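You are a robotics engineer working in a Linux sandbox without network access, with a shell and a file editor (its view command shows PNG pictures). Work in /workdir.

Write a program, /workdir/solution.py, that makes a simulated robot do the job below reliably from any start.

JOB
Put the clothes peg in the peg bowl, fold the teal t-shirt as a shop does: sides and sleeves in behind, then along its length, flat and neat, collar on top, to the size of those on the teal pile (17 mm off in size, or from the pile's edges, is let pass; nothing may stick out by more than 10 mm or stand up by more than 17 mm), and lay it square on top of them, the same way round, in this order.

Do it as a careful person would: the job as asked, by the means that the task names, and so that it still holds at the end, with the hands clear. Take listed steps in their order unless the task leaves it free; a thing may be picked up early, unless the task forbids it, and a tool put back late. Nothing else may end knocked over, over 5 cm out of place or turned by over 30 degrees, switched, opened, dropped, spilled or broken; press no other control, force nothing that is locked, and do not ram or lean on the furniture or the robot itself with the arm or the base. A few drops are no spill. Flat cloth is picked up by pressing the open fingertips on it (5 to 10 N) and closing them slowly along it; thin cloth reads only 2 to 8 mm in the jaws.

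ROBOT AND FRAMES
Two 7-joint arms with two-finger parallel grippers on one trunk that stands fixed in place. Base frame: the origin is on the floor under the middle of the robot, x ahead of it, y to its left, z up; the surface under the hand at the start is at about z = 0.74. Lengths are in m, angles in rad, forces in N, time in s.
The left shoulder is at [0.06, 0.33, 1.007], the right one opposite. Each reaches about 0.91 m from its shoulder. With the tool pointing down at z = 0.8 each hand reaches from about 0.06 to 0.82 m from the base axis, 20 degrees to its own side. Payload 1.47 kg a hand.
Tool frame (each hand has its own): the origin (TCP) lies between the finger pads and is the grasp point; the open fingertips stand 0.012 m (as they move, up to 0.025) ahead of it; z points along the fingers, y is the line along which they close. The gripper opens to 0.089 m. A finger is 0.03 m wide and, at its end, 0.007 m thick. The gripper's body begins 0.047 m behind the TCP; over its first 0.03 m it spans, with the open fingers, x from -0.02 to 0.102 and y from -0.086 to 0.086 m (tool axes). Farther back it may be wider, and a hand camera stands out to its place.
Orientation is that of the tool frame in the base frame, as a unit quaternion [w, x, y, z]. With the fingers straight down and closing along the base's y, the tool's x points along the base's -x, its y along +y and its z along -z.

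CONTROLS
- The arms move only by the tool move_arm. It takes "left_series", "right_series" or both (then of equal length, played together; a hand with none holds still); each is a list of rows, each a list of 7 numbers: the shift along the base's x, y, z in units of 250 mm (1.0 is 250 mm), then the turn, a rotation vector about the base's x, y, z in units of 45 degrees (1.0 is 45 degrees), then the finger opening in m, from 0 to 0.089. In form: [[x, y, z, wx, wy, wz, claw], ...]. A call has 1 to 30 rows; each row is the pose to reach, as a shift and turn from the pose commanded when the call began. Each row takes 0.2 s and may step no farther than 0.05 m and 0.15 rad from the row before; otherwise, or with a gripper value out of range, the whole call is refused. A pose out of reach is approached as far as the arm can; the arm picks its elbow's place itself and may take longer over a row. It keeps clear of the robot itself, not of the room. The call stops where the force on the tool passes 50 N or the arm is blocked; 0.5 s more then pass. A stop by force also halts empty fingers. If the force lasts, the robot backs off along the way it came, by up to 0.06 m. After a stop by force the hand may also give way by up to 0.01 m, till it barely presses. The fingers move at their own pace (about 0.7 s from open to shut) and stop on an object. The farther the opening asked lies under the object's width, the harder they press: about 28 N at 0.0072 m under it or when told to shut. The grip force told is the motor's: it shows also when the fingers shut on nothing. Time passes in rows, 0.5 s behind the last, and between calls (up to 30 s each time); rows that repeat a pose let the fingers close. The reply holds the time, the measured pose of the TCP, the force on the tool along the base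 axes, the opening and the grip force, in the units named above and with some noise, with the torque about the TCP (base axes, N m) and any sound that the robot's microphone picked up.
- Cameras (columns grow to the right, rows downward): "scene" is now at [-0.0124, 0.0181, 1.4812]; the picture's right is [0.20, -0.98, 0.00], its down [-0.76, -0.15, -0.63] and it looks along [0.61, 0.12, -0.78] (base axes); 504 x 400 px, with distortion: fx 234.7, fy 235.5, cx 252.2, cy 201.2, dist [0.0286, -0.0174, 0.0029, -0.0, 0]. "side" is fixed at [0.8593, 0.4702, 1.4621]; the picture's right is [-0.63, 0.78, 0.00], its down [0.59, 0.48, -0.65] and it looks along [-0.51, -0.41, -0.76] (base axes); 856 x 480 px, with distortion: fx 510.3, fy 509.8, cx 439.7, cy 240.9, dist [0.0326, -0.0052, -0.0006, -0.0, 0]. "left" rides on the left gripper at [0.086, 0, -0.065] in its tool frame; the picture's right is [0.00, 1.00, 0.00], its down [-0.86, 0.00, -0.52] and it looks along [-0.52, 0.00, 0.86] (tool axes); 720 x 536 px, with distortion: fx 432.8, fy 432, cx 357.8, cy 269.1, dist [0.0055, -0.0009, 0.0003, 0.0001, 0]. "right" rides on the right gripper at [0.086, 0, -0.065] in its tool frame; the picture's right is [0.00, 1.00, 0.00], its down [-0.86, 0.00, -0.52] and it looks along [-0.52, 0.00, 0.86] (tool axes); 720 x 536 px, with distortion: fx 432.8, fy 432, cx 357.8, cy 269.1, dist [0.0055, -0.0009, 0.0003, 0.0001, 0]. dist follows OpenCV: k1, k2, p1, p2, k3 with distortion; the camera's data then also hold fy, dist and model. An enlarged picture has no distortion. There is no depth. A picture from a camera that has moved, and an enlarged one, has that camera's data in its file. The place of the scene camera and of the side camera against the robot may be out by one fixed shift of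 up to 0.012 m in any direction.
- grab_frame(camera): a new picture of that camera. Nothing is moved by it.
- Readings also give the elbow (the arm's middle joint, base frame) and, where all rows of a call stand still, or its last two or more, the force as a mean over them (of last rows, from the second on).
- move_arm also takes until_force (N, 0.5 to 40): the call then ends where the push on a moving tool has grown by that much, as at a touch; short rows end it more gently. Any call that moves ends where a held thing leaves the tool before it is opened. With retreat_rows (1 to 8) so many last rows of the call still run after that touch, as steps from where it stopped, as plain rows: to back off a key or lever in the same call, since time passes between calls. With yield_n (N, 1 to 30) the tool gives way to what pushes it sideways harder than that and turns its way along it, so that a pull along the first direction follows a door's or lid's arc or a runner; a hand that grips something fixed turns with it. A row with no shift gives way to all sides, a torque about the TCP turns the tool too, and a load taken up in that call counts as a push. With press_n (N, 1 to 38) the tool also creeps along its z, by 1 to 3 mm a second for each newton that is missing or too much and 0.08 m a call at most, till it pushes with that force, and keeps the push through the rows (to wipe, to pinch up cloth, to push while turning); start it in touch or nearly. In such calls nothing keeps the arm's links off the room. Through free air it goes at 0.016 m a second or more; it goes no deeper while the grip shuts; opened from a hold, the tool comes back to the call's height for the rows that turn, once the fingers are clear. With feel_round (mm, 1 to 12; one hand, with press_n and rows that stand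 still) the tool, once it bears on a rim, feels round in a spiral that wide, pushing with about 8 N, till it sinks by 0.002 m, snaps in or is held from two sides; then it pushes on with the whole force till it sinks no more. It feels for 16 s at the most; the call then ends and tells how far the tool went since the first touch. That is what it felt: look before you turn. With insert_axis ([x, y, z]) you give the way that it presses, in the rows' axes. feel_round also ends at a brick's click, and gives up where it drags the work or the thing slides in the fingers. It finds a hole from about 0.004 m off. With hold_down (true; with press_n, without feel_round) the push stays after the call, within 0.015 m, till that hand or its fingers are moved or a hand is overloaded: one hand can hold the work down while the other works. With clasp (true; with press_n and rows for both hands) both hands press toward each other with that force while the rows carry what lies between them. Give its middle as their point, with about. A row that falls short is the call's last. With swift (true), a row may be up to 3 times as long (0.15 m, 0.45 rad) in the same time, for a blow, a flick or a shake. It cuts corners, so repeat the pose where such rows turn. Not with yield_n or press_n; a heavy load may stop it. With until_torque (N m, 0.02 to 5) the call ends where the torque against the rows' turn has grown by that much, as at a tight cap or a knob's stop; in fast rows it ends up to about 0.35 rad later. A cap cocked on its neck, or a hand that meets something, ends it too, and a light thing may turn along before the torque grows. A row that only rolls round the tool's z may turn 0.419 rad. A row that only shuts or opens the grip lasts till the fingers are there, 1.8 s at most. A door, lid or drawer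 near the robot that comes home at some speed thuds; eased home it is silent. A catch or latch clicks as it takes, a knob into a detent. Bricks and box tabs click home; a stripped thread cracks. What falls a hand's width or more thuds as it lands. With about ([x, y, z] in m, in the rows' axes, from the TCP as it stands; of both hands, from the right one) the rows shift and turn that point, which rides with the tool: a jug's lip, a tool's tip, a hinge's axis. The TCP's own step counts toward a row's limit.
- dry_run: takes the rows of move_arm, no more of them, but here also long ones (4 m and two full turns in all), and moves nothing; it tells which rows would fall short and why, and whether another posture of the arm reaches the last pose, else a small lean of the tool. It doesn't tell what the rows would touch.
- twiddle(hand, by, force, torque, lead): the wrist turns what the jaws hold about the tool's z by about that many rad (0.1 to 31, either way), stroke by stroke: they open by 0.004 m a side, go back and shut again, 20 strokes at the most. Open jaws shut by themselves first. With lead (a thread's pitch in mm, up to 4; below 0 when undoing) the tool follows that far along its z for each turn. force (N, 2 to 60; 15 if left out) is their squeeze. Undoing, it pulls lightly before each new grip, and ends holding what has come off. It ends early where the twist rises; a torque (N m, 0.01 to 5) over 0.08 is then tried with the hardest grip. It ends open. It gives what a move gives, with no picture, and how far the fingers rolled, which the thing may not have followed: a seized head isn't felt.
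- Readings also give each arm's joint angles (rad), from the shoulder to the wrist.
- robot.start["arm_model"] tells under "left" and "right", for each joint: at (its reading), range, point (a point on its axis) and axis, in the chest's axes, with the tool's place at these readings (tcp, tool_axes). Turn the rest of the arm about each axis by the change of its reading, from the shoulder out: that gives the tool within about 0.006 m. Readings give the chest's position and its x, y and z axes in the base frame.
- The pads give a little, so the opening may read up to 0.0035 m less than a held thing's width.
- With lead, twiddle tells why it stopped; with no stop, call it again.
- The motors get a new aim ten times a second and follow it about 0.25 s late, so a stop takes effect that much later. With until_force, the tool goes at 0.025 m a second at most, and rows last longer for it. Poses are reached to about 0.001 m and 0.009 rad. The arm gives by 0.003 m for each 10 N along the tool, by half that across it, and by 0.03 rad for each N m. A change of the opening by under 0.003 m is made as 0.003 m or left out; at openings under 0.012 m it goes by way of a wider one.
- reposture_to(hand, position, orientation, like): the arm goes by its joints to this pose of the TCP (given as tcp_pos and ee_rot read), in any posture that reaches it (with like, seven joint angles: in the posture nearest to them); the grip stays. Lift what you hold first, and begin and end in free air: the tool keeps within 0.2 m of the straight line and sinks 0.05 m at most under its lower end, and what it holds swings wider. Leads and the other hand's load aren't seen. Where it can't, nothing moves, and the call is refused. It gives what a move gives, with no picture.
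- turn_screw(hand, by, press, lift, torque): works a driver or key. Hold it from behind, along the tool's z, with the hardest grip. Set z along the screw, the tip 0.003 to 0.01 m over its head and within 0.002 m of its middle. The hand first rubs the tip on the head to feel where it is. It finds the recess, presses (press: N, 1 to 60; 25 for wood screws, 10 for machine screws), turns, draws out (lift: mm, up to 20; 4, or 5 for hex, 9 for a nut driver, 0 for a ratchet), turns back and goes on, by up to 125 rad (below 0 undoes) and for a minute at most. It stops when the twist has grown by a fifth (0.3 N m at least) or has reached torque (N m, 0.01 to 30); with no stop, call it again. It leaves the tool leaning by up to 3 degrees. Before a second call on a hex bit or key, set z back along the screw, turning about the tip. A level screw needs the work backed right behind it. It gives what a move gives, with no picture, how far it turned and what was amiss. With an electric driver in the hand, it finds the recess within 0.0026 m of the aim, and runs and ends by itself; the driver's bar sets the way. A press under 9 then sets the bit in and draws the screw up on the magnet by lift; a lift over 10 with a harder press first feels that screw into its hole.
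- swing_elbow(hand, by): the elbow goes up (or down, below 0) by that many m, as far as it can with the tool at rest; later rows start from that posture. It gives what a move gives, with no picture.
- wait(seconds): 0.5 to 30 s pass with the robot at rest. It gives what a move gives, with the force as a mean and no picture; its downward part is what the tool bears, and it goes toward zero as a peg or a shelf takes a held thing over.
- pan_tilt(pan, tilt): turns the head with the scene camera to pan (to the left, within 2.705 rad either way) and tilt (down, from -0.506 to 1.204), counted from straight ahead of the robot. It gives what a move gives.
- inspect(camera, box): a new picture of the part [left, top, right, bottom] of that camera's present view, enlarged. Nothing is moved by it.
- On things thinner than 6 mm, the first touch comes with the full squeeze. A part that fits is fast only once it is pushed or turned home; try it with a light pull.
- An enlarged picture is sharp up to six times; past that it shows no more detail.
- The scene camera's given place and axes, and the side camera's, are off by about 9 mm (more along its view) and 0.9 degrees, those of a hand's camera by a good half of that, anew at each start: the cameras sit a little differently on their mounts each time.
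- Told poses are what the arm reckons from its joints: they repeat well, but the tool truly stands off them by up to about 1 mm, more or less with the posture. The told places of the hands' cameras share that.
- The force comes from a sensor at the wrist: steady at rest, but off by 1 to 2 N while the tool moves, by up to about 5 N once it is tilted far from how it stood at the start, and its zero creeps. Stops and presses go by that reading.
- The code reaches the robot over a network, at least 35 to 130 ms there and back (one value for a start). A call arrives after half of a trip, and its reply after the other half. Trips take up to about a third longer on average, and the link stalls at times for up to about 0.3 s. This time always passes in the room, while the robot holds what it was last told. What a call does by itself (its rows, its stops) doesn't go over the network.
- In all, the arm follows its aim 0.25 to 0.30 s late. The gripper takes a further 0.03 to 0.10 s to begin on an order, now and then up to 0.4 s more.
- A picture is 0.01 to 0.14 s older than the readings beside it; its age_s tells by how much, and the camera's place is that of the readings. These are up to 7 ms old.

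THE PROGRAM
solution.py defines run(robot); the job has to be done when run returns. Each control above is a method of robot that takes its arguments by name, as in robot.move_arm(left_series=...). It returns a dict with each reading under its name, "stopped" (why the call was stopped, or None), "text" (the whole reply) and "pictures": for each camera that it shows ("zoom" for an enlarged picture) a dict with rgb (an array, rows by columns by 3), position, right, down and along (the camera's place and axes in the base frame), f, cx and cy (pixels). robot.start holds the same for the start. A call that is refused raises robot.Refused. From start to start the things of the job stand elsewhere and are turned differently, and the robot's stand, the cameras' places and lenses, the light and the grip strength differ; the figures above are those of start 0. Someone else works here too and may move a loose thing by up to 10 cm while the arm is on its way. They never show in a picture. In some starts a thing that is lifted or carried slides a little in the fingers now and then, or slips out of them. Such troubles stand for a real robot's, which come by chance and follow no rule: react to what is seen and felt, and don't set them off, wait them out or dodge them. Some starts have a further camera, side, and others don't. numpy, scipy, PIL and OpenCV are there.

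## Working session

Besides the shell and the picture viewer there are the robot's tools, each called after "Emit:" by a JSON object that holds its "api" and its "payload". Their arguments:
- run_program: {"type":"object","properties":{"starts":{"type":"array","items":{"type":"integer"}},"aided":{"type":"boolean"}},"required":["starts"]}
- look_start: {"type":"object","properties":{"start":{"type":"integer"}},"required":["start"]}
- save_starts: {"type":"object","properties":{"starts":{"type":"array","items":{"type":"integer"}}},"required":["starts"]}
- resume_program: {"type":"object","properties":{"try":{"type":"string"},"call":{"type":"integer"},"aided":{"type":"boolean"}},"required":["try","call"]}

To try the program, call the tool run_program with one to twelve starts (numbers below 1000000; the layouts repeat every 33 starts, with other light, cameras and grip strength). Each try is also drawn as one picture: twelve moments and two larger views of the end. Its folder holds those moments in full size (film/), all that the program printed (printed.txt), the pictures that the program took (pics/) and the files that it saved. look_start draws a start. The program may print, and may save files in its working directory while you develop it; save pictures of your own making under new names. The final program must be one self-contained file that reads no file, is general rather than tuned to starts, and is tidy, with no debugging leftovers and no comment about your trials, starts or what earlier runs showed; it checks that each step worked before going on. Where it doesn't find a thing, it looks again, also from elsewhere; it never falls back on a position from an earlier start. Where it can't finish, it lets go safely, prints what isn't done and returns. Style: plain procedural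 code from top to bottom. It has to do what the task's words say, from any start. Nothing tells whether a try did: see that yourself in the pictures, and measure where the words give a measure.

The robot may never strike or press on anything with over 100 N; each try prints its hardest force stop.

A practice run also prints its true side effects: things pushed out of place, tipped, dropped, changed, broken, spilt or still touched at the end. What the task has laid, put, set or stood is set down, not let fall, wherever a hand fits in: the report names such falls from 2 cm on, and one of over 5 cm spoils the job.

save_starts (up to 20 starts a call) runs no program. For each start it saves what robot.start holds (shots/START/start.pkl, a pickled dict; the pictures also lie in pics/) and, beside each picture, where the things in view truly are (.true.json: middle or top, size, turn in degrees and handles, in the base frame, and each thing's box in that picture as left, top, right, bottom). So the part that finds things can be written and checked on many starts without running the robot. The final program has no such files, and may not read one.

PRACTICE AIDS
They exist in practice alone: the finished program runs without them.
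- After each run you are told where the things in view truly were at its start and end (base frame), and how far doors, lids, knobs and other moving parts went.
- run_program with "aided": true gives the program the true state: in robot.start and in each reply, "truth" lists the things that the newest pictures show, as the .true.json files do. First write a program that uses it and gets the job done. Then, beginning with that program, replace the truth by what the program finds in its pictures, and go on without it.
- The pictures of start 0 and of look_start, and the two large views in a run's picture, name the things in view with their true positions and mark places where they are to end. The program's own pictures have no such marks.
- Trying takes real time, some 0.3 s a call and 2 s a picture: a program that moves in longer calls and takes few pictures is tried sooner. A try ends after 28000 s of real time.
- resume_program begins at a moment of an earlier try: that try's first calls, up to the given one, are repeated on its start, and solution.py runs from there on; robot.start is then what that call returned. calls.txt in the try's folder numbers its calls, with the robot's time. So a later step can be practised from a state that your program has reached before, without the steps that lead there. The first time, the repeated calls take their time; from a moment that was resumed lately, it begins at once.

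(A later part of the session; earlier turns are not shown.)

```bash
cd /workdir; cat src/h_pile.py
```

```text
# ---------------------------------------------------------------- shifting the pile

def pile_edges():
    """Frames in the middle of the pile's left, right, near and far edge, headed outward, and half their lengths."""
    edges = []
    for heading in (90, -90, 180, 0):
        middle = to_world(ME.pile.frame, toward(heading) * ME.pile.size / 2)
        edges.append((np.array([*middle, ME.pile.frame[2] + heading]), ME.pile.size[int(heading % 180 == 0)] / 2))
    return edges


def pile_fits(frame, cloth):
    area = box(frame, ME.pile.size)
    corners = to_world(frame, np.array(list(product((-0.5, 0.5), repeat=2))) * area.size)
    return (outside(area, ME.bowl) > min(BOWL_RADIUS + 0.02, outside(ME.pile, ME.bowl))
            and np.all(outside(area, cloth) > 0.025) and outside(ME.table, corners).max() < -0.015)


def finger_fits(spot, cloth):
    return (distance(nearer_hand(spot), spot) < 0.84 and length(spot - ME.bowl) > BOWL_RADIUS + 0.04
            and np.all(length(cloth - spot) > 0.035))


def pushed(frame, spot, stroke):
    """Where the pile comes to stand when a finger that sticks to it at a spot makes a stroke."""
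    for part in np.arange(4) / 4:
        arm = spot + part * stroke - frame[:2]
        square = np.array([-arm[1], arm[0]])
        angle = square @ stroke / 4 / (0.015 + arm @ arm)
        frame = frame + [*(stroke / 4 - angle * square), np.degrees(angle)]
    return frame


def nudge(spot, heading, stroke):
    """Push the lowest shirt of the pile with the shut fingertips, so that what lies on it rides along."""
    hand = nearer_hand(spot - 0.07 * toward(heading))
    clear_way(hand)
    turn, touch = swing(heading, 15) * down(heading + 180), spot - 0.017 * toward(heading)
    stops = (touch - 0.025 * toward(heading), touch, touch + stroke, touch + stroke - 0.015 * toward(heading))
    way = [reaching(hand, stop, 0.003, turn, 0.0) for stop in stops]
    for tip, turn, _ in way:
        tip[2] += 0.012 * length(turn.apply(UP)[:2])
    travel(hand, way[0][0] + 0.13 * UP, way[0][1])
    move({hand: [pose(claw=0.0)]})
    if move({hand: way[:1]}, step=0.03):
        move({hand: way[1:]}, step=0.015)
    lift_off(hand)


def push_pile(goal, cloth):
    """Nudge the pile to a frame stroke by stroke, looking at it after each."""
    def miss(frame):
        return length(frame[:2] - goal[:2]) + 0.0015 * abs(wrap(frame[2] - goal[2]))

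    for _ in range(14):
        best, chosen = miss(ME.pile.frame) - 0.008, None
        for (edge, half), place, veer, span in product(pile_edges()[:3], np.linspace(-0.7, 0.7, 15), range(-30, 31, 15),
                                                       (0.02, 0.04, 0.07)):
            spot, stroke = to_world(edge, [0, place * half]), -span * toward(edge[2] + veer)
            frame = pushed(ME.pile.frame, spot, stroke)
            if (miss(frame) < best and pile_fits(frame, cloth)
                    and all(finger_fits(stop, cloth) for stop in (spot + 0.04 * toward(edge[2]), spot + stroke))):
                best, chosen = miss(frame), (spot, edge[2] + 180, stroke, frame)
        if chosen is None:
            return
        nudge(*chosen[:3])
        ME.pile.frame = measure_pile(chosen[3][:2]).frame
        note("pushed", goal, chosen[3], ME.pile.frame)


def can_push(goal, cloth):
    """Whether the pile gets to a frame and back with a finger at its side, clear of the bowl and the cloth."""
    start = ME.pile.frame
    behind = toward(start[2] - 90 * np.sign(to_frame(start, goal)[1])) * (ME.pile.size[1] / 2 + 0.04)
    frames = [start + part * (goal - start) for part in (0, 0.25, 0.5, 0.75, 1)]
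    return (all(pile_fits(frame, cloth) for frame in frames[1:]) and finger_fits(start[:2] + behind, cloth)
            and all(finger_fits(frame[:2] + side * behind, NO_CLOTH) for frame in frames for side in (1, -1)))


def shift_pile(cost, cloth):
    """Push the pile sideways if that lowers a cost by more than the trouble; it is put back at the end."""
    start = ME.pile.frame
    goals = [(start, 0), (ME.home, 0.3)] + [
        (start + [*(span * toward(start[2] + 90 * side + veer)), 0], 1 + 2 * span + abs(veer) / 100)
        for side, veer, span in product((1, -1), (-22, 0, 22), np.arange(0.05, 0.5, 0.05))]
    goals = goals[:1] + [(goal, trouble) for goal, trouble in goals[1:] if can_push(goal, cloth)]
    costs = []
    for ME.pile.frame, trouble in goals:
        costs.append(cost() + trouble)
    ME.pile.frame, goal = start, goals[int(np.argmin(costs))][0]
    note("shift", start, goal, costs[0], min(costs))
    push_pile(goal, cloth)


def room_cost():
    """How cramped the table is for spreading the shirt, with the pile where it stands."""
    return 1.3 * np.log(flat_place(18)[0] + 0.3 * ends_place(25)[0] + reach_cost())


def reach_cost():
    """How hard it is to hold the packet over the pile's far edge with both hands."""
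    spans = [distance(hand, to_world(ME.pile.frame, [0.12, 0.062 * SIDE[hand]])) for hand in HANDS]
    return np.exp((max(spans) - 0.92) / 0.025)


# ---------------------------------------------------------------- onto the pile

def lay_on_pile(packet):
    """Lift the packet by its fold with both hands and lay it over, face up, on the pile."""
    span = 0.124
    fold = np.array([*to_world(packet.frame, [-packet.size[0] / 2, 0]), wrap(packet.frame[2] + 180)])
    pinch_both(packet, fold, span, side_by_side(fold[2]), bite=0.03, least=0.0028, width=0.055, height=0.03)
    carry_pair(fold, span, [(-0.03, 0.06, 0), (-0.1, 0.18, 0), (-0.16, 0.31, 0)], side_by_side(fold[2]))
    near = np.array([*to_world(ME.pile.frame, [0.0065 - ME.pile.size[0] / 2, 0]), ME.pile.frame[2]])
    turns = side_by_side(near[2])
    carry_pair(near, span, [(0.228, PILE_HEIGHT + 0.27, 0)], turns)
    command("wait", seconds=0.6)
    path = [(0.228, 0.224, 0), (0.19, 0.19, 10), (0.123, 0.14, 20), (0.065, 0.081, 30), (0.03, 0.035, 35), (0.015, 0.018, 35)]
    carry_pair(near, span, [(along, PILE_HEIGHT + height, tilt) for along, height, tilt in path], turns, 0.025)
    let_go({hand: near[2] + 180 for hand in HANDS}, 0.035)


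def pat(places, claw):
    """Press the shirt on the pile flat with the fingertips, at one place after another."""
    hand = nearer_hand(ME.pile.frame[:2])
    clear_way(hand)
    turn = down(easy_yaw(hand, ME.pile.frame, ME.pile.frame[2]))
    travel(hand, *reaching(hand, ME.pile.frame, PILE_HEIGHT + 0.1, turn)[:2])
    for spot in to_world(ME.pile.frame, places):
        high, near, low = (reaching(hand, spot, PILE_HEIGHT + height, turn, claw) for height in (0.055, 0.03, 0.005))
        move({hand: [high, near]})
        move({hand: [low]}, step=0.01, until_force=10)
        note("pat", to_frame(ME.pile.frame, spot), tip_of(hand)[2] - TABLE_Z - PILE_HEIGHT) if claw < 0.02 else None
        move({hand: [high]})


def tuck_in(edge, rows):
    """Nudge the cloth back with the shut fingers wherever it stands out over an edge of the pile."""
    hand = nearer_hand(ME.pile.frame[:2])
    turn = down(easy_yaw(hand, edge, edge[2] + 90))
    travel(hand, *reaching(hand, edge, PILE_HEIGHT + 0.1, turn)[:2])
    while len(rows) and rows[:, 0].max() > 0.006:
        out, place = rows[rows[:, 0].argmax()]
        rows = rows[np.abs(rows[:, 1] - place) > 0.027]
        start = max(out, 0.01) + 0.02
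        low = 0.008 if length(to_world(edge, [start, place]) - ME.bowl) < BOWL_RADIUS + 0.025 else -0.01
        way = [(start, 0.06), (start, low), (0.015, low + 0.002), (0.009, 0.006), (-0.001, 0.007), (0.012, 0.009), (0.015, 0.06)]
        move({hand: [reaching(hand, to_world(edge, [along, place]), PILE_HEIGHT + height, turn, 0.0) for along, height in way]},
             step=0.02)


def overhang(chart, edge, half):
    """Rows of (how far cloth stands out over an edge of the pile, place along that edge)."""
    local = to_frame(edge, border(chart, shirt_in(chart, ME.pile.frame[:2])))[:, ::-1]
    return np.array([(edge_at(local + [0, 0.05], 1, place, 0.004) - 0.05, place) for place in np.arange(0.02 - half, half, 0.005)])


def relief(views):
    """Rows of (height above the pile, along, across) for the shirt on it, but for its print, which shows no grain."""
    local, heights = np.moveaxis(np.mgrid[-0.115:0.1:0.001, -0.095:0.095:0.001], 0, -1), np.arange(0, 0.065, 0.001)
    base = PILE_HEIGHT + table_level(views, ME.pile.frame[:2])
    matches = np.array([cv2.GaussianBlur(match, (0, 0), 5)
                        for match in agreement(views, to_world(ME.pile.frame, local), base + heights)])
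    along, across, best = local[..., 0], np.abs(local[..., 1]), matches.max(0)
    plain = (np.abs(along + 0.01) < 0.095) & (across < 0.082) & ((across > 0.04) | (along > -0.005))
    sure = plain & (best > 0.45 * np.median(best[plain]))
    return np.column_stack([ndimage.median_filter(sure * heights[matches.argmax(0)], 13)[sure], local[sure]])


def lumps(surface):
    """The highest places of a relief, as far as they stand well above the rest."""
    places, limit = [], min(0.034, np.median(surface[:, 0]) + 0.012)
    while len(places) < 6 and surface[:, 0].max() > limit:
        places.append(surface[surface[:, 0] == surface[:, 0].max(), 1:][0])
        surface = surface[length(surface[:, 1:] - places[-1]) > 0.02]
    return places


def inspect_pile():
    """How the shirt lies on the pile, seen from right above each edge; None if its print isn't where it belongs."""
    hand = nearer_hand(ME.pile.frame[:2])
    clear_way(hand)
    views = [look(hand, to_world(edge, [-0.02, 0]), None, 0.38) for edge, _ in pile_edges()]
    charts = [plan_view(view, ME.pile.frame[:2], 0.22, 0.001, PILE_HEIGHT + 0.01) for view in views]
    patch = find_print(plan_view(views[2], ME.pile.frame[:2], 0.22, 0.001, PILE_HEIGHT + 0.022), box(ME.pile.frame, ME.pile.size + 0.06))
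    if patch is None:
        return None
    patch = to_frame(ME.pile.frame, patch)
    collar = patch[:, 0].max() + PRINT_TO_COLLAR - ME.pile.size[0] / 2
    edges, surface = [overhang(chart, *edge) for chart, edge in zip(charts, pile_edges())], relief(views)
    out, top, usual = max(rows[:, 0].max() for rows in edges), surface[:, 0].max(), np.median(surface[:, 0])
    if max(out, abs(collar), abs(patch[:, 1].mean())) > 0.04:
        return None
    left, right, near = (np.percentile(rows[:, 0], 80) for rows in edges[:3])
    note("over", *(np.array([part[:, 0].max() for part in np.array_split(rows, 5)]) for rows in edges), "collar", collar, "top", top, usual)
    return SimpleNamespace(edges=edges, lumps=lumps(surface), offset=np.array([collar - near, left - right]) / 2,
                           passes=out <= 0.01 and collar > -0.015 and 0.012 < usual and top <= min(0.038, usual + 0.017))
```

```bash
cd /workdir; cat src/a_base.py src/b_see.py src/c_calib.py
```

```text
"""Put the clothes peg in its bowl, fold the teal t-shirt and lay it on the pile.

Lengths are in metres, angles in degrees. A heading is a direction on the table, counted from +x toward +y.
"""
from itertools import product
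from types import SimpleNamespace

import cv2
import numpy as np
from scipy import ndimage
from scipy.optimize import least_squares
from scipy.spatial import cKDTree
from scipy.spatial.transform import Rotation

HANDS = ("left", "right")
SIDE = {"left": 1, "right": -1}
SHOULDER = {hand: np.array([0.06, 0.33 * SIDE[hand], 1.007]) for hand in HANDS}
WRIST_AT = 0.247                            # wrist behind the TCP
WRIST_NEAR = (0.20, 0.26)                   # its least distance from the other and from its own shoulder
WRIST_FAR = 0.628                           # its greatest distance from its own shoulder
GRIPPER_CORNERS = [(x, y * side, -0.075) for x, y in ((-0.025, 0.055), (0.105, 0.03)) for side in (1, -1)]
CAMERA_AT = np.array([0.086, 0.0, -0.065])  # hand camera in the tool frame
CAMERA_PITCH = 31.2
TIP = 0.024                                 # fingertips ahead of the TCP, jaws near shut
OPEN = 0.089
TABLE_Z = 0.74
UP = np.array([0.0, 0.0, 1.0])
NO_CLOTH = np.zeros((0, 2))

PILE_HEIGHT, BOWL_HEIGHT, BOWL_RADIUS = 0.042, 0.044, 0.063
# The left half of the spread shirt as (along from the hem, across), with its sleeve and without.
SHIRT_SHAPE = [(0, 0.155), (0.255, 0.155), (0.24, 0.195), (0.33, 0.24), (0.395, 0.135), (0.435, 0.05)]
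BODY_SHAPE = [(0, 0.155), (0.37, 0.15), (0.395, 0.135), (0.435, 0.05)]
NECK_SHAPE = (0, 0.03, 0.05, 0.062, 0.09), (-0.009, -0.007, 0, -0.012, -0.026)  # its top edge, from the middle out
HEM_WIDTH, PRINT_TO_COLLAR = 0.305, 0.135
HALF_WIDTH, HEM_HALF_WIDTH, TOP_LENGTH = 0.085, 0.080, 0.205  # of the folds on the table; they ease out on the pile
LAST_ATTEMPT_AT, GIVE_UP_AT = 2400, 4000    # by the robot's clock

ME = SimpleNamespace(robot=None, now=None, claw=None, mount={}, wood={}, table=None, bowl=None, pile=None, home=None)


class Unfinished(Exception):
    """A step of the job that could not be done."""


# ---------------------------------------------------------------- geometry

def toward(heading):
    return np.stack([np.cos(np.radians(heading)), np.sin(np.radians(heading))], -1)


def level(heading):
    return np.stack([np.cos(np.radians(heading)), np.sin(np.radians(heading)), np.zeros_like(heading)], -1)


def heading_of(vector):
    return float(np.degrees(np.arctan2(vector[1], vector[0])))


def wrap(angle, period=360):
    return (angle + period / 2) % period - period / 2


def length(vector):
    return np.linalg.norm(vector, axis=-1)


def at(xy, height):
    """The point that high above the table."""
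    return np.insert(np.asarray(xy, float)[..., :2], 2, TABLE_Z + height, axis=-1)


def to_world(frame, points):
    """Frames are (x, y, heading); their own axes run along the heading and to its left."""
    axes = np.array([toward(frame[2]), toward(frame[2] + 90)])
    return np.asarray(points) @ axes + frame[:2]


def to_frame(frame, points):
    axes = np.array([toward(frame[2]), toward(frame[2] + 90)])
    return (np.asarray(points)[..., :2] - frame[:2]) @ axes.T


def spin(angle):
    return Rotation.from_rotvec(np.radians(angle)[..., None] * UP)


def swing(heading, angle):
    """The turn that swings hanging fingertips toward a heading."""
    return Rotation.from_rotvec(np.radians(angle)[..., None] * level(heading - 90))


def down(yaw, pitch=0.0):
    """Fingers down, closing across yaw, with the camera on that side and the tips swung toward it."""
    return swing(yaw, pitch) * spin(yaw) * Rotation.from_euler("x", 180, degrees=True)


# ---------------------------------------------------------------- arms

def other(hand):
    return HANDS[hand == "left"]


def bearing(hand, point):
    return heading_of(np.asarray(point)[:2] - SHOULDER[hand][:2])


def distance(hand, point):
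    return length(np.asarray(point)[..., :2] - SHOULDER[hand][:2])


def wrist_span(hand, tip, turn):
    """How far the arm has to stretch from shoulder to wrist, for one turn of the tool or many."""
    axis = turn.apply(UP)
    arm = tip - (WRIST_AT + TIP) * axis - SHOULDER[hand]
    along = np.sum(arm * axis, -1)
    return np.hypot(along, length(arm - along[..., None] * axis) - 0.076)


def leeway(points):
    """How far points are from the pile and the bowl, seen from above."""
    if ME.pile is None:
        return np.ones(points.shape[:-1])
    return np.minimum(outside(ME.pile, points) - 0.005, length(points[..., :2] - ME.bowl) - BOWL_RADIUS)


def faults(hand, tip, turns):
    """For each turn of the tool: by how much the arm falls short, or wrist and gripper lack room."""
    wrists = tip - (WRIST_AT + TIP) * turns.apply(UP)
    lacks = [wrist_span(hand, tip, turns) - WRIST_FAR]
    lacks += [2 * (WRIST_NEAR[side == hand] - length(wrists - SHOULDER[side])) for side in HANDS]
    for corner in GRIPPER_CORNERS:
        points = tip + turns.apply(corner)
        lacks.append(3 * (TABLE_Z + 0.008 + BOWL_HEIGHT * (leeway(points) < 0.025) - points[:, 2]))
    return np.maximum(lacks, 0).sum(0)


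def leaned(hand, tip, turn):
    """The tool's turn, leaned as little as lets the arm reach there with wrist and gripper clear of everything."""
    angles, offsets = np.mgrid[0:101:2, 0:360:15].reshape(2, -1)
    turns = swing(bearing(hand, tip) + offsets, angles) * turn
    cost = 3500 * faults(hand, tip, turns) + angles * (1 + 0.5 * np.abs(np.sin(np.radians(offsets))))
    return turns[int(cost.argmin())]


def easy_yaw(hand, point, yaw):
    """Of the two yaws with the same closing line, the one with the camera away from the shoulder."""
    heading = bearing(hand, point)
    return heading + wrap(yaw - heading, 180)


def command(name, **arguments):
    reply = getattr(ME.robot, name)(**arguments)
    if "left_tcp_pos" in reply:
        ME.now = reply
    return reply


def turn_of(hand):
    w, x, y, z = ME.now[hand + "_ee_rot"]
    return Rotation.from_quat([x, y, z, w])


def tip_of(hand):
    return np.array(ME.now[hand + "_tcp_pos"]) + TIP * turn_of(hand).apply(UP)


def force_on(hand):
    return np.array(ME.now[hand + "_contact_force"])


def jaws(hand):
    return ME.now[hand + "_grip_width"]


def pose(tip=None, turn=None, claw=None):
    """A way point of the fingertips; what is left out stays as it was."""
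    return tip, turn, claw


def rows_for(ways, step, turn_step):
    """Cut each hand's way points into equally many rows of (TCP, turn, opening)."""
    last = {hand: (tip_of(hand), turn_of(hand), ME.claw[hand]) for hand in ways}
    rows = {hand: [] for hand in ways}
    for index in range(max(map(len, ways.values()))):
        goal, count = {}, 1
        for hand, way in ways.items():
            given = way[min(index, len(way) - 1)]
            goal[hand] = [old if new is None else new for old, new in zip(last[hand], given)]
            angle = (goal[hand][1] * last[hand][1].inv()).magnitude()
            shift = length(goal[hand][0] - last[hand][0]) + TIP * angle
            count = max(count, int(np.ceil(shift / step)), int(np.ceil(angle / turn_step)))
        for hand in ways:
            (tip0, turn0, _), (tip1, turn1, claw) = last[hand], goal[hand]
            rotation = (turn1 * turn0.inv()).as_rotvec()
            for part in np.arange(1, count + 1) / count:
                turn = Rotation.from_rotvec(rotation * part) * turn0
                rows[hand].append((tip0 + (tip1 - tip0) * part - TIP * turn.apply(UP), turn, claw))
        last = goal
    return rows


def move(ways, step=0.042, **options):
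    """Run the fingertips of one or both hands through way points. True if they all arrive."""
    rows = rows_for(ways, step, 0.38 if options.get("swift") else 0.135)
    for first in range(0, len(next(iter(rows.values()))), 30):
        series = {}
        for hand in ways:
            origin, back = np.array(ME.now[hand + "_tcp_pos"]), turn_of(hand).inv()
            part = rows[hand][first:first + 30]
            series[hand + "_series"] = [
                [*map(float, (tcp - origin) / 0.25), *map(float, (turn * back).as_rotvec() / (np.pi / 4)), float(claw)]
                for tcp, turn, claw in part]
            ME.claw[hand] = part[-1][2]
        reply = command("move_arm", **series, **options)
        if reply["stopped"] or "out of reach" in reply["text"]:
            return False
    return True


def travel(hand, tip, turn):
    """Go through free air to a pose, arriving with the elbow up and all joints far from their ends."""
    sign, heading = -SIDE[hand], bearing(hand, tip)
    roll = wrap(heading - heading_of((swing(heading, -lean_of(turn, heading)) * turn).apply([1, 0, 0])))
    like = [sign * np.radians(heading), 0.0, 0.0, 1.4, 0.0, 1.4, sign * np.radians(roll)]
    x, y, z, w = map(float, turn.as_quat())
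    try:
        reply = command("reposture_to", hand=hand, position=[*map(float, tip - TIP * turn.apply(UP))],
                        orientation=[w, x, y, z], like=[*map(float, like)])
        if not reply["stopped"]:
            return True
    except ME.robot.Refused:
        pass
    return move({hand: [pose(tip, turn)]})


def lean_of(turn, heading):
    axis = turn.apply(UP)
    return np.degrees(np.arctan2(axis[:2] @ toward(heading), -axis[2]))


def parking(hand):
    return np.array([0.22, 0.60 * SIDE[hand]])


def park(hand):
    """Stand a hand beside the robot, out of the way and out of the head's view."""
    travel(hand, at(parking(hand), 0.27), down(45 * SIDE[hand]))


# ---------------------------------------------------------------- pictures

def picture(camera):
    """A new picture, with a hand camera's place corrected for how it sits on its mount."""
    return remounted(camera, ME.robot.grab_frame(camera=camera)["pictures"][camera], ME.mount.get(camera, np.zeros(6)))


def remounted(camera, told, error):
    axes = np.array([told["right"], told["down"], told["along"]])
    lens = np.array([[told["f"], 0, told["cx"]], [0, told.get("fy", told["f"]), told["cy"]], [0, 0, 1]])
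    return SimpleNamespace(camera=camera, told=told, rgb=told["rgb"], lens=lens,
                           dist=np.array(told.get("dist", np.zeros(5)), float),
                           place=np.array(told["position"]) + error[:3] @ axes,
                           axes=Rotation.from_rotvec(error[3:]).as_matrix().T @ axes)


def project(view, points):
    local = (np.asarray(points) - view.place) @ view.axes.T
    depth = np.maximum(local[..., 2], 1e-3)
    x, y = np.clip(local[..., 0] / depth, -1.6, 1.6), np.clip(local[..., 1] / depth, -1.6, 1.6)
    k1, k2, p1, p2, k3 = view.dist
    r2 = x * x + y * y
    gain = 1 + r2 * (k1 + r2 * (k2 + r2 * k3))
    bent = np.stack([x * gain + 2 * p1 * x * y + p2 * (r2 + 2 * x * x),
                     y * gain + 2 * p2 * x * y + p1 * (r2 + 2 * y * y)], -1)
    return bent * np.diag(view.lens)[:2] + view.lens[:2, 2]


def rays(view, pixels):
    flat = cv2.undistortPoints(np.asarray(pixels, float).reshape(-1, 1, 2), view.lens, view.dist).reshape(-1, 2)
    return np.column_stack([flat, np.ones(len(flat))]) @ view.axes


def on_level(view, pixels, height):
    """Where pixels lie on a level that high above the table."""
    ray = rays(view, pixels)
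    return (view.place + ray * (TABLE_Z + height - view.place[2]) / ray[:, 2:])[:, :2]


def look(hand, spot, yaw=None, height=0.48):
    """A picture from above a spot, the hand camera looking straight down if the arm reaches that."""
    yaw = bearing(hand, spot) if yaw is None else yaw
    heading = bearing(hand, spot)
    for slant in range(0, 50, 4):
        turn = swing(heading, slant) * down(yaw, CAMERA_PITCH)
        camera = at(spot, 0) - height * swing(heading, slant).apply(-UP)
        tip = camera + turn.apply(TIP * UP - CAMERA_AT)
        if wrist_span(hand, tip, turn) <= WRIST_FAR:
            break
    travel(hand, tip, turn)
    if ME.claw[hand] < OPEN:
        move({hand: [pose(claw=OPEN)]})
    return picture(hand)


def begin(robot):
    ME.robot, ME.now, ME.mount, ME.wood, ME.pile, ME.home = robot, robot.start, {}, {}, None, None
    ME.claw = {hand: jaws(hand) for hand in HANDS}


# ---------------------------------------------------------------- seeing

def tints(view):
    """Per pixel: how much greener, bluer and brighter than the table's wood it is, as logarithms."""
    logs = np.log(cv2.GaussianBlur(view.rgb.astype(np.float32), (0, 0), 0.7) + 6)
    tint = np.dstack([logs[..., 1] - logs[..., 0], logs[..., 2] - logs[..., 0], logs.mean(2)])
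    pixels = np.mgrid[:tint.shape[1]:6, :tint.shape[0]:6].reshape(2, -1).T
    ahead = pixels[length(on_level(view, pixels, 0) - [0.65, 0.15]) < 0.45]
    warm = tint[ahead[:, 1], ahead[:, 0]]
    warm = warm[(warm[:, 1] < -0.08) & (warm[:, 1] < warm[:, 0] - 0.07) & (warm[:, 2] > 3.9)]
    if len(warm) > 300:
        warm = warm[warm[:, 1] < np.percentile(warm[:, 1], 30) + 0.12]
        ME.wood[view.camera] = np.median(warm[warm[:, 2] >= np.percentile(warm[:, 2], 35)], axis=0)
    return tint - ME.wood.get(view.camera, np.float32([-0.15, -0.38, 5.0]))


def unhidden(view):
    """The pixels that a hand camera's own open fingers leave free, or all pixels of the head camera."""
    rows, columns = np.indices(view.rgb.shape[:2])
    if view.camera not in HANDS:
        return rows >= 0
    x, y = (columns - view.lens[0, 2]) / view.lens[0, 0], (rows - view.lens[1, 2]) / view.lens[1, 1]
    return (y < 0.17) | (np.abs(x) < 0.39) | (np.abs(x) > 0.68 + 0.6 * (y - 0.17))


def plan_view(view, middle, reach, cell, height=0.0):
    """The picture as a square map round a spot: tints, and which cells show teal cloth, white, or anything."""
    steps = np.arange(-reach, reach, cell)
    points = np.stack(np.meshgrid(middle[0] + steps, middle[1] + steps, [TABLE_Z + height], indexing="ij"), -1)[:, :, 0]
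    pixels = project(view, points).astype(np.float32)
    tint = cv2.remap(tints(view), pixels, None, cv2.INTER_LINEAR)
    seen = cv2.remap(unhidden(view).astype(np.float32), pixels, None, cv2.INTER_LINEAR) > 0.99
    green, blue, bright = np.moveaxis(tint, 2, 0)
    return SimpleNamespace(xy=points[..., :2], cell=cell, seen=seen, green=green, blue=blue, bright=bright,
                           teal=seen & (green > 0.47) & (blue > 0.6),
                           white=seen & (green > 0.05) & (green <= 0.47) & (blue > 0.2) & (bright > -0.5),
                           wood=seen & (np.abs(green) < 0.09) & (np.abs(blue) < 0.2) & (bright > -0.6))


def disc(radius):
    return cv2.getStructuringElement(cv2.MORPH_ELLIPSE, (2 * int(round(radius)) + 1,) * 2)


def opened(mask, radius):
    return cv2.morphologyEx(mask.astype(np.uint8), cv2.MORPH_OPEN, disc(radius)) > 0


def closed(mask, radius):
    return cv2.morphologyEx(mask.astype(np.uint8), cv2.MORPH_CLOSE, disc(radius)) > 0


def grown(mask, radius):
    return cv2.dilate(mask.astype(np.uint8), disc(radius)) > 0


def blobs(mask, cell, least):
    """The connected parts of a mask with at least that area, largest first."""
    count, labels, stats, _ = cv2.connectedComponentsWithStats(mask.astype(np.uint8))
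    order = sorted(range(1, count), key=lambda label: -stats[label, cv2.CC_STAT_AREA])
    return [labels == label for label in order if stats[label, cv2.CC_STAT_AREA] * cell ** 2 >= least]


def border(chart, blob):
    cells = max(cv2.findContours(blob.astype(np.uint8), cv2.RETR_EXTERNAL, cv2.CHAIN_APPROX_NONE)[0], key=len)[:, 0]
    return chart.xy[cells[:, 1], cells[:, 0]]


def box(frame, size):
    return SimpleNamespace(frame=np.array(frame, float), size=np.array(size, float))


def outside(area, points):
    """How far points lie outside a box; below zero inside it."""
    over = np.abs(to_frame(area.frame, points)) - area.size / 2
    return length(np.maximum(over, 0)) + np.minimum(over.max(-1), 0)


def smallest_box(points, heading):
    """The least rectangle round points, with the one of its four headings that is nearest to the given one."""
    angle = cv2.minAreaRect(np.float32(points * 1000))[2]
    frame = np.array([0, 0, heading + wrap(angle - heading, 90)])
    local = to_frame(frame, points)
    return box([*to_world(frame, (local.max(0) + local.min(0)) / 2), frame[2]], np.ptp(local, axis=0))


def find_table(chart):
    """The table top as a box, each of its edges set where the wood's colour breaks off most sharply."""
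    tops = blobs(opened(ndimage.binary_fill_holes(closed(chart.wood, 2)), 0.05 / chart.cell), chart.cell, 0.2)
    if not tops:
        return None
    table = smallest_box(chart.xy[tops[0]], 0)
    unlike = np.minimum(np.abs(chart.green) + np.abs(chart.blue) + 0.5 * np.abs(chart.bright), 0.5) + ~chart.seen
    local, ends = to_frame(table.frame, chart.xy), np.zeros((2, 2))
    for axis, (index, side) in product((0, 1), enumerate((-1, 1))):
        steps = np.arange(table.size[axis] / 2 - 0.2, table.size[axis] / 2 + 0.05, chart.cell)
        lanes = np.abs(local[..., 1 - axis]) < 0.35 * table.size[1 - axis]
        profile = np.array([np.median(unlike[lanes & (np.abs(side * local[..., axis] - step) < chart.cell)]) for step in steps])
        rise = np.nan_to_num(profile[4:] - profile[:-4], nan=0.5)
        ends[axis, index] = side * steps[4 + np.argmax(rise > 0.8 * min(rise.max(), 0.3))]
    return box([*to_world(table.frame, ends.mean(1)), table.frame[2]], np.ptp(ends, axis=1))


def find_bowl(chart, table):
    """The middle of a reddish ring of the bowl's size round a pale patch; a part of it may be hidden."""
    steps = np.arange(-int(0.07 / chart.cell), int(0.07 / chart.cell) + 1) * chart.cell
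    radius = np.hypot(*np.meshgrid(steps, steps))

    def mean_in(shape, values):
        return cv2.filter2D(np.float32(values * chart.seen), -1, np.float32(shape / shape.sum()))

    red = np.clip(-chart.green / 0.25, 0, 1)
    pale = mean_in(radius < BOWL_RADIUS - 0.01, np.clip(chart.blue / 0.25, 0, 1) * (chart.green < 0.4))
    ring = mean_in(np.abs(radius - BOWL_RADIUS + 0.003) < 0.003, red) - mean_in(radius < BOWL_RADIUS - 0.01, red)
    score = ring * pale * (outside(table, chart.xy) < 0)
    return chart.xy.reshape(-1, 2)[score.argmax()] if score.max() > 0.12 else None


def find_print(chart, table):
    """The points of the largest white patch that is set in teal cloth."""
    for blob in blobs(opened(chart.white & (outside(table, chart.xy) < 0), 0.004 / chart.cell), chart.cell, 0.0015):
        around = grown(blob, 0.016 / chart.cell) & ~grown(blob, 0.008 / chart.cell)
        if chart.teal[around].mean() > 0.55 and blob.sum() * chart.cell ** 2 < 0.008:
            return chart.xy[blob]
    return None


def pegness(chart):
    """How much darker and yellower than the wood round it each cell is."""
    score = np.where(chart.seen, -chart.blue - 0.6 * chart.bright, 0).astype(np.float32)
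    weight = chart.wood.astype(np.float32)
    sigma = 0.025 / chart.cell
    usual = cv2.GaussianBlur(score * weight, (0, 0), sigma) / (cv2.GaussianBlur(weight, (0, 0), sigma) + 1e-3)
    return score - usual


def find_peg(chart, table, bowl, misses=()):
    """A slim dark bar of a peg's size on the bare table, as a box; spots that proved empty are left out."""
    bare = (outside(table, chart.xy) < -0.006) & chart.seen
    for spot in (bowl, *misses):
        bare &= length(chart.xy - spot) > 0.066
    bare &= ~grown(chart.green > 0.25, 0.004 / chart.cell)
    score = np.where(bare, pegness(chart), 0)
    best, peg = 0, None
    for blob in blobs(closed(score > 0.16, 0.004 / chart.cell), chart.cell, 0.0003):
        points = chart.xy[blob]
        spread, axes = np.linalg.eigh(np.cov(points.T))
        wide, long = np.sqrt(12 * spread)
        worth = np.mean(score[blob] + np.maximum(-chart.blue[blob], 0)) * np.exp(
            -((long - 0.075) / 0.025) ** 2 - ((wide - 0.02) / 0.015) ** 2)
        if worth > max(best, 0.04):
            best, peg = worth, box([*points.mean(0), heading_of(axes[:, 1])], [long, wide])
    return peg


# ---------------------------------------------------------------- camera mounts

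def ray_gaps(first, second, pixels1, pixels2):
    """By how much the rays through paired pixels miss each other at a likely height above the table."""
    gap, lower = (on_level(first, pixels1, height) - on_level(second, pixels2, height) for height in (0.03, 0.005))
    slope = np.column_stack([gap - lower, np.full(len(gap), 0.0003)])
    gap = np.column_stack([gap, np.zeros(len(gap))])
    return gap - slope * (np.sum(gap * slope, 1) / np.sum(slope ** 2, 1))[:, None]


def landmarks(view):
    """Distinct spots in a hand camera's picture that lie on or near the table."""
    grey = np.log(view.rgb.astype(np.float32).mean(2) + 10)
    grey = np.uint8(np.clip(128 + 250 * (grey - cv2.GaussianBlur(grey, (0, 0), 12)), 0, 255))
    spots, looks = cv2.SIFT_create(2500, contrastThreshold=0.025).detectAndCompute(grey, np.uint8(unhidden(view)))
    return np.array([spot.pt for spot in spots]), looks


def mount_error(views):
    """The shift and turn of a hand camera on its mount that make its pictures agree with each other."""
    found, pairs = [landmarks(view) for view in views], []
    for i in range(len(views)):
        for j in range(i):
            matches = [(a.queryIdx, a.trainIdx) for a, b in cv2.BFMatcher().knnMatch(found[i][1], found[j][1], k=2)
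                       if a.distance < 0.8 * b.distance]
            if matches:
                pixels = [found[k][0][index] for k, index in zip((i, j), np.transpose(matches))]
                near = length(on_level(views[i], pixels[0], 0.02) - on_level(views[j], pixels[1], 0.02)) < 0.05
                if near.any():
                    pairs.append((i, j, pixels[0][near], pixels[1][near]))
    if sum(len(pair[2]) for pair in pairs) < 30:
        return None

    def gaps(error):
        fixed = [remounted(view.camera, view.told, error) for view in views]
        return np.vstack([ray_gaps(fixed[i], fixed[j], a, b) for i, j, a, b in pairs])

    error, usual = np.zeros(6), np.repeat([0.004, 0.007], 3)
    for scale in (0.008, 0.004, 0.002, 0.001, 0.0007, 0.0007):
        weights = 1 / (1 + (length(gaps(error)) / scale) ** 2)
        error = least_squares(lambda e: np.append(gaps(e) * weights[:, None], 0.001 * e / usual), error, x_scale=usual).x
    return error if (weights > 0.5).sum() >= 20 and np.all(np.abs(error) < 4 * usual) else None


def agreement(views, xy, heights):
    """For one height after another: how well the fine grain in pictures agrees at a map's points, were they that high."""
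    grains = []
    for view in views:
        grey = np.log(view.rgb.astype(np.float32).mean(2) + 8)
        fine = cv2.GaussianBlur(grey, (0, 0), 0.9) - cv2.GaussianBlur(grey, (0, 0), 5)
        grains.append(np.float32(unhidden(view) * fine / (np.sqrt(cv2.GaussianBlur(fine ** 2, (0, 0), 3)) + 0.003)))
    for height in heights:
        maps = np.array([cv2.remap(grain, np.float32(project(view, at(xy, height))), None, cv2.INTER_LINEAR)
                         for view, grain in zip(views, grains)])
        yield maps.sum(0) ** 2 - (maps ** 2).sum(0)


def table_level(views, spot):
    """The height at which pictures of one spot show the bare table round it."""
    chart, heights = plan_view(views[1], spot, 0.26, 0.0015), sorted(np.arange(-0.018, 0.0181, 0.001), key=abs)
    bare = opened(chart.wood, 8)
    return heights[int(np.argmax([match[bare].sum() for match in agreement(views, chart.xy, heights)]))]
```

```bash
cd /workdir; cat src/i_job.py dev/y7.py dev/dbg.py; cat t26.py t27.py
```

```text
def tidy_on_pile():
    """Centre the shirt on the pile, pat it flat and tuck in what stands out; tells whether it then passes."""
    done = []
    while True:
        state = inspect_pile()
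        if state is None:
            return False
        untidy = [(edge, rows) for (edge, _), rows in zip(pile_edges()[:3], state.edges) if rows[:, 0].max() > 0.008]
        if length(state.offset) > 0.0055 and len(done) < 3:
            slide(ME.pile, np.array([*to_world(ME.pile.frame, -1.6 * state.offset), ME.pile.frame[2]]), PILE_HEIGHT)
            done.append("slide")
        elif "pat" not in done:
            pat([(along, across) for across in (-0.065, 0.065, 0) for along in np.linspace(0.06, -0.092, 5)], 0.03)
            done.append("pat")
        elif len(done) > 7 or state.passes and len(done) > 3 or not (untidy or state.lumps):
            return state.passes
        elif untidy and not (state.lumps and done[-1] == "tuck"):
            for edge, rows in untidy:
                tuck_in(edge, rows)
            done.append("tuck")
        else:
            pat(state.lumps, 0.013)
            done.append("pat")


def take_off_pile():
    """Pinch the shirt that lies on the pile and trail it out on the table."""
    hand = nearer_hand(ME.pile.frame[:2])
    clear_way(hand)
    pinch_firmly(hand, to_world(ME.pile.frame, [0.07, 0.07]), ME.pile.frame[2] - 90, height=PILE_HEIGHT + 0.03)
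    move({hand: [reaching(hand, tip_of(hand), 0.45, turn_of(hand))]})
    trail(hand, -1)


# ---------------------------------------------------------------- the job

def neat(folded, shortest, longest):
    return shortest < folded.size[0] < longest and 0.158 < folded.size[1] < 0.2 and folded.fill > 0.81


def fold_and_stack(last):
    """One attempt, from the shirt lying anyhow; tells whether it ends neat on the pile. The last one isn't broken off."""
    strip = fold_sides(*spread_shirt())
    if not (last or neat(strip, 0.39, 0.46)):
        return False
    packet = turn_round(fold_length(strip))
    if not (last or neat(packet, 0.185, 0.235)):
        return False
    ME.pile.frame = measure_pile(ME.pile.frame[:2]).frame
    shift_pile(reach_cost, packet.outline)
    lay_on_pile(packet)
    if tidy_on_pile():
        return True
    if not last:
        take_off_pile()
    return False


def stack_shirt():
    while ME.now["time"] < GIVE_UP_AT:
        last = ME.now["time"] > LAST_ATTEMPT_AT
        try:
            if fold_and_stack(last):
                return
            if last:
                break
        except Slipped:
            set_down()
    raise Unfinished("the shirt does not lie neatly folded on the pile")


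def put_pile_back():
    if ME.home is not None:
        push_pile(ME.home, NO_CLOTH)
        if length(ME.pile.frame[:2] - ME.home[:2]) > 0.04 or abs(wrap(ME.pile.frame[2] - ME.home[2])) > 20:
            raise Unfinished("the pile is not back in its place")


def do_job():
    survey()
    stow_peg()
    ME.pile = measure_pile(ME.pile.frame[:2])
    ME.home = ME.pile.frame
    stack_shirt()


def clear_hands():
    if ME.table is not None and any(map(holds, HANDS)):
        set_down()
    for hand in HANDS:
        clear_way(hand)


def run(robot):
    begin(robot)
    for step in (do_job, clear_hands, put_pile_back, clear_hands):
        try:
            step()
        except (Unfinished, robot.Refused) as reason:
            print("Not done:", reason)
def tpile(tag):
    P=TR.get('folded teal t-shirt'); Q=TR.get('folded teal t-shirt low'); log('PILE',tag,ME.pile.frame,ME.pile.size,P and (P['centre'],P['yaw']),Q and (Q['centre'],Q['yaw']))
_pp=push_pile
def push_pile(g,c):
    old=ME.pile.frame; _pp(g,c)
    if ME.pile.frame is not old: tpile('pushed')
_sp=spread_shirt
def spread_shirt():
    r=_sp(); tshirt(); return r
_st=stack_shirt
def stack_shirt():
    save(); mark('peg'); tpile('start'); _st()
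_ov=inspect_pile
def inspect_pile():
    r=_ov(); inpile('ov'); log('STATE',r and (r.offset,len(r.lumps),r.passes)); return r
for _n in ('slide','pat','tuck_in'): traced(_n)
_tl=table_level
def table_level(*a):
    r=_tl(*a); log('level',float(r)); return r
_sh=slanted_hem
def slanted_hem(*a):
    r=_sh(*a)
    if r is not None: log('SLANTED',r)
    return r
FORCE=2900; CAP=5300
_tidy=tidy_on_pile; NT=[0]
def tidy_on_pile():
    ok=_tidy(); tag='abcdef'[NT[0]]; h=nearer_hand(ME.pile.frame[:2]); v=look(h,ME.pile.frame[:2],None,0.42)
    pickle.dump(dict(pile=ME.pile,views=[SimpleNamespace(**{k:getattr(v,k) for k in 'camera rgb lens dist place axes'.split()})],lift=0.042,truth=TR['teal t-shirt']),open(f'end{tag}.pkl','wb')); inpile(tag)
    NT[0]+=1; log('RESULT',NT[0],ok,'real',round(time.time()-T0))
    return ok and (NT[0]>1 or time.time()-T0>FORCE) or time.time()-T0>CAP-1200
_fsh=find_shirt
def find_shirt():
    if time.time()-T0>CAP: raise Unfinished('time')
    return _fsh()
_fsd=fold_sides
def fold_sides(*a):
    if time.time()-T0>CAP-900: raise Unfinished('time')
    return _fsd(*a)
print=log
run=guarded(run)


# ---- DEV
import os, re, builtins, time, pickle
RUN = int(re.findall(r'runs/(\d+)_', os.getcwd())[0]) if 'runs/' in os.getcwd() else 0
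START = int(re.findall(r'start(\d+)', os.getcwd())[0]) if 'start' in os.getcwd() else 0
T0 = time.time(); TR = {}
def log(*a):
    if 'runs' not in os.getcwd(): return builtins.print(*a)
    with open('log.txt', 'a') as f: builtins.print(*[np.round(x, 3).tolist() if isinstance(x, np.ndarray) else (round(x, 4) if isinstance(x, float) else x) for x in a], file=f)
def say(tag='', hs=HANDS):
    r = ME.now
    ex = [l[:110] for l in r['text'].split('\n') if not l.startswith(('time', 'left_', 'right_', 'chest', 'head', 'taken')) and 'joints allow' not in l]
    log(f"[{time.time()-T0:.0f}s sim {r['time']:.1f}] {tag}", ' | '.join(f"{h[0]} {np.round(tip_of(h),3).tolist()} F{np.round(force_on(h),1).tolist()} w{jaws(h)}" for h in hs), ex or '')
def picture(camera):
    r = ME.robot.grab_frame(camera=camera)
    for t in r.get('truth') or []: TR[t['name'] + ('' if t['name'] != 'folded teal t-shirt' or t['centre'][2] > 0.76 else ' low')] = t
    return remounted(camera, r['pictures'][camera], ME.mount.get(camera, np.zeros(6)))
def tshirt(tag=''):
    t = TR.get('teal t-shirt')
    if t: log('   T', tag, t['own_corners'], t['neck'], t['lies_open'], t['top_z'])
    return t
_command = command
def command(name, **a):
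    try: r = _command(name, **a)
    except ME.robot.Refused as e:
        log('REFUSED', name, str(e)[:300]); raise
    if name in ('move_arm', 'reposture_to') and ('out of reach' in r['text'] or (r['stopped'] and 'until_force' not in a)): say('!! ' + name+' '+str(r['stopped'])[:60])
    return r
def save(): pickle.dump(dict(table=ME.table,pile=ME.pile,bowl=ME.bowl,mount=ME.mount,wood=ME.wood),open('lay.pkl','wb'))
def mark(tag):
    log(f'MARK {tag} t={ME.now["time"]:.1f} real={time.time()-T0:.0f}', *(f"{h[0]}{np.round(tip_of(h),3).tolist()} w{jaws(h)}" for h in HANDS)); tshirt()
def keep(tag,chart=None):
    pass
_see=see_shirt
NSEE=[0]
def see_shirt(hand,near,*a,**k):
    global LASTV
    c=_see(hand,near,*a,**k); NSEE[0]+=1
    if c is not None:
        m=(c.points.max(0)+c.points.min(0))/2; r=max(0.2,np.ptp(c.points,axis=0).max()/2+0.04); px=420; res=2*r/px; s=-np.arange(-r,r,res)[:px]
        X,Y=np.meshgrid(m[0]+s,m[1]+s,indexing='ij'); uv=project(LASTV,np.stack([X,Y,np.full_like(X,0.744)],-1)).astype(np.float32)
        im=cv2.remap(LASTV.rgb[...,::-1].copy(),uv,None,cv2.INTER_CUBIC); im=(255*(im/255.)**(1/1.3)).astype(np.uint8)
        f=lambda p:(int(round((m[1]+r-p[1])/res)),int(round((m[0]+r-p[0])/res)))
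        for p in c.outline[::6]: im[min(max(f(p)[1],0),px-1),min(max(f(p)[0],0),px-1)]=(0,255,255)
        for x in np.arange(np.ceil((m[0]-r)/.1)*.1,m[0]+r,.1):
            cv2.putText(im,f'{x:.1f}',(0,f((x,0))[1]+4),0,0.4,(0,0,160),1)
            for y in np.arange(np.ceil((m[1]-r)/.1)*.1,m[1]+r,.1): cv2.circle(im,f((x,y)),1,(0,0,255),-1)
        for y in np.arange(np.ceil((m[1]-r)/.1)*.1,m[1]+r,.1): cv2.putText(im,f'{y:.1f}',(f((0,y))[0]-10,px-4),0,0.4,(0,0,160),1)
        t=TR.get('teal t-shirt')
        if t:
            for k,p in enumerate(t['own_corners']+[t['neck']]): cv2.putText(im,'ABbaN'[k],f(p),0,0.45,(255,255,255),1); cv2.circle(im,f(p),1,(255,255,255),-1)
        SEE[:]=[im,f,f'see{NSEE[0]:02d}.jpg']; cv2.imwrite(SEE[2],im)
    return c
SEE=[]
_look=look
def look(*a,**k):
    global LASTV
    LASTV=_look(*a,**k); return LASTV
_pinch=pinch
def pinch(hand,edge,inward,*a,**k):
    ok=_pinch(hand,edge,inward,*a,**k); log('  pinch',hand[0],np.round(edge,3),round(inward),'->',np.round(tip_of(hand),3),'F',force_on(hand)[2],'w',jaws(hand))
    if SEE: im,f,n=SEE; cv2.arrowedLine(im,f(edge-0.02*toward(inward)),f(edge),(0,200,0) if ok else (0,0,255),1,tipLength=0.4); cv2.imwrite(n,im)
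    return ok
def hung(place): pass
def note(*a): log(f'  [{ME.now["time"]:.0f}]',*a)
def traced(name):
    f=globals()[name]
    def g(*a,**k):
        try: r=f(*a,**k)
        except Slipped: log('SLIPPED in',name,*(f"{h[0]}{np.round(tip_of(h),3).tolist()} w{jaws(h)}" for h in HANDS)); raise
        log(f'{name} t={ME.now["time"]:.1f} real={time.time()-T0:.0f}', r if isinstance(r,(float,np.ndarray,bool,np.bool_)) else '')
        return r
    globals()[name]=g
for _n in 'pull_taut trail lay_by_ends lay_by_hem spread_shirt fold_side fold_length turn_round lay_on_pile take_off_pile neat tidy_on_pile'.split(): traced(_n)
def zoom(cam,c,r,h=0.0,name=None):
    v=picture(cam)
    uv=project(v,np.array([[c[0]+a,c[1]+b,TABLE_Z+h] for a in(-r,r) for b in(-r,r)])); H,W=v.rgb.shape[:2]
    z=ME.robot.inspect(camera=cam,box=[int(max(0,uv[:,0].min())),int(max(0,uv[:,1].min())),int(min(W,uv[:,0].max())),int(min(H,uv[:,1].max()))])
    im=z['pictures']['zoom']['rgb'][...,::-1]; NSEE[0]+=1; cv2.imwrite(f'see{NSEE[0]:02d}.jpg',cv2.resize(im,None,fx=500/im.shape[1],fy=500/im.shape[1],interpolation=cv2.INTER_AREA))

def guarded(f):
    import traceback
    def run(robot):
        try: f(robot)
        except Exception: log('CRASH',' | '.join(l.strip() for l in traceback.format_exc().split(chr(10)) if 'File' in l or l[:1] not in ' T')[-500:].replace('File "/',''))
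    return run
def inpile(tag):
    t=TR.get('teal t-shirt'); P=TR.get('folded teal t-shirt'); f=lambda p:np.round(to_frame(ME.pile.frame,np.array(p))*1000).astype(int).tolist()
    log('END',tag,'corners',f(t['corners']),'own',f(t['own_corners']),'neck',f(t['neck']),'top',t['top_z'],'pile',P and (f(P['centre']),P['yaw']))
def scan(tag,area,lift=0.0):
    c=area.frame; h=nearer_hand(c[:2]); clear_way(h); vs=[]
    for off,ht in (((0,0.07),0.32),((0,-0.07),0.32),((-0.07,0),0.32),((0,0),0.38)):
        v=look(h,to_world(c,off),None,ht+lift); vs.append(SimpleNamespace(**{k:getattr(v,k) for k in 'camera rgb lens dist place axes'.split()}))
    t=TR['teal t-shirt']; log('SCAN',tag,'top',round(1000*(t['top_z']-TABLE_Z-lift)),'own',np.round(to_frame(c,np.array(t['own_corners']))*1000).astype(int).tolist())
    pickle.dump(dict(pile=area,views=vs,lift=lift,truth=t),open(f'end{tag}.pkl','wb')); return h
def finish(tag='a'):
    h=scan(tag,ME.pile,0.042); inpile(tag); park(h)
def restore(robot, run):
    begin(robot)
    for k, v in pickle.load(open(f'/workdir/runs/{run:03d}_start{START}/lay.pkl','rb')).items(): setattr(ME, k, v)
    ME.claw = {h: (0 if jaws(h) < 0.012 else jaws(h)) for h in HANDS}; save()
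from off import *
import off,re,time
D=pickle.load(open('tops.pkl','rb')); N=[]
off.note=lambda *a:N.append(a); off.clear_way=lambda h:0
for d in D:
    ME.pile=d['pile']; ME.wood=d['wood']; it=iter(d['views']); off.look=lambda *a:next(it); t0=time.time()
    st=inspect_pile(); run='059' if int(d['name'][:3])>130 or d['name']=='103a' else '058'
    t=pickle.load(open(f'runs/{run}_start{d["name"][:3]}/end{d["name"][3]}.pkl','rb'))['truth']; neck=to_frame(ME.pile.frame,np.array(t['neck']))[0]
    if st is None: print(d['name'],None); continue
    n=N[-1]; print(d['name'],f"true {d['top']:.0f} top {n[-2]*1000:.0f} med {n[-1]*1000:.0f} | neck {neck*1000:.0f} est {(n[-4]+ME.pile.size[0]/2-0.009)*1000:.0f} size {ME.pile.size[0]*1000:.0f} | off",np.round(st.offset*1000),[round(r[:,0].max()*1000) for r in st.edges],len(st.lumps),st.passes,f'{time.time()-t0:.1f}s')
from off import *
import re
D=[]
for d in sorted(glob.glob('runs/060_start*')):
    L=pickle.load(open(d+'/lay.pkl','rb')); tops=[float(re.search(r'top ([.0-9]+)',l)[1])*1000-782 for l in open(d+'/log.txt') if l.startswith('END ov')]
    if not tops: continue
    P=pickle.load(open(d+'/enda.pkl','rb'))['pile']
    pics=sorted([f for f in glob.glob(d+'/pics/*.png') if f[:-4].endswith(('left','right'))],key=lambda f:int(os.path.basename(f).split('_')[0]))
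    vs=[load(f,L['mount'].get(f[:-4].split('_')[-1])) for f in pics]; loc=[to_frame(P.frame,on_level(v,[v.lens[:2,2]],0)[0]) for v in vs]; k=0
    for i in range(len(vs)-3):
        if length(loc[i]-[0,0.07])<0.02 and length(loc[i+1]-[0,-0.07])<0.02 and length(loc[i+2]-[-0.09,0])<0.02 and length(loc[i+3]-[0.09,0])<0.03:
            if k<len(tops) and (k<3 or d.endswith('189') and k in(8,12)): D.append(dict(name=d[-3:]+'_%d'%k,files=pics[i:i+4],mount=L['mount'],pile=P,top=tops[k],wood=L['wood']))
            k+=1
pickle.dump(D,open('tops2.pkl','wb')); print(len(D))
e=[x for x in D if x['name']=='189_8'][0]; vs=[load(f,e['mount'][f[:-4].split('_')[-1]]) for f in e['files']]
ME.pile=e['pile']; ME.wood=e['wood']; S=relief(vs); im=np.zeros((215,190),np.uint8); im[np.int32(np.round((0.099-S[:,1])*1000)),np.int32(np.round((0.094-S[:,2])*1000))]=S[:,0]/0.065*255
cv2.imwrite('v/a.png',np.hstack([cv2.resize(cv2.applyColorMap(im,cv2.COLORMAP_TURBO),(355,402))]+[cv2.resize(v.rgb[...,::-1],(540,402)) for v in vs[:2]]))
```

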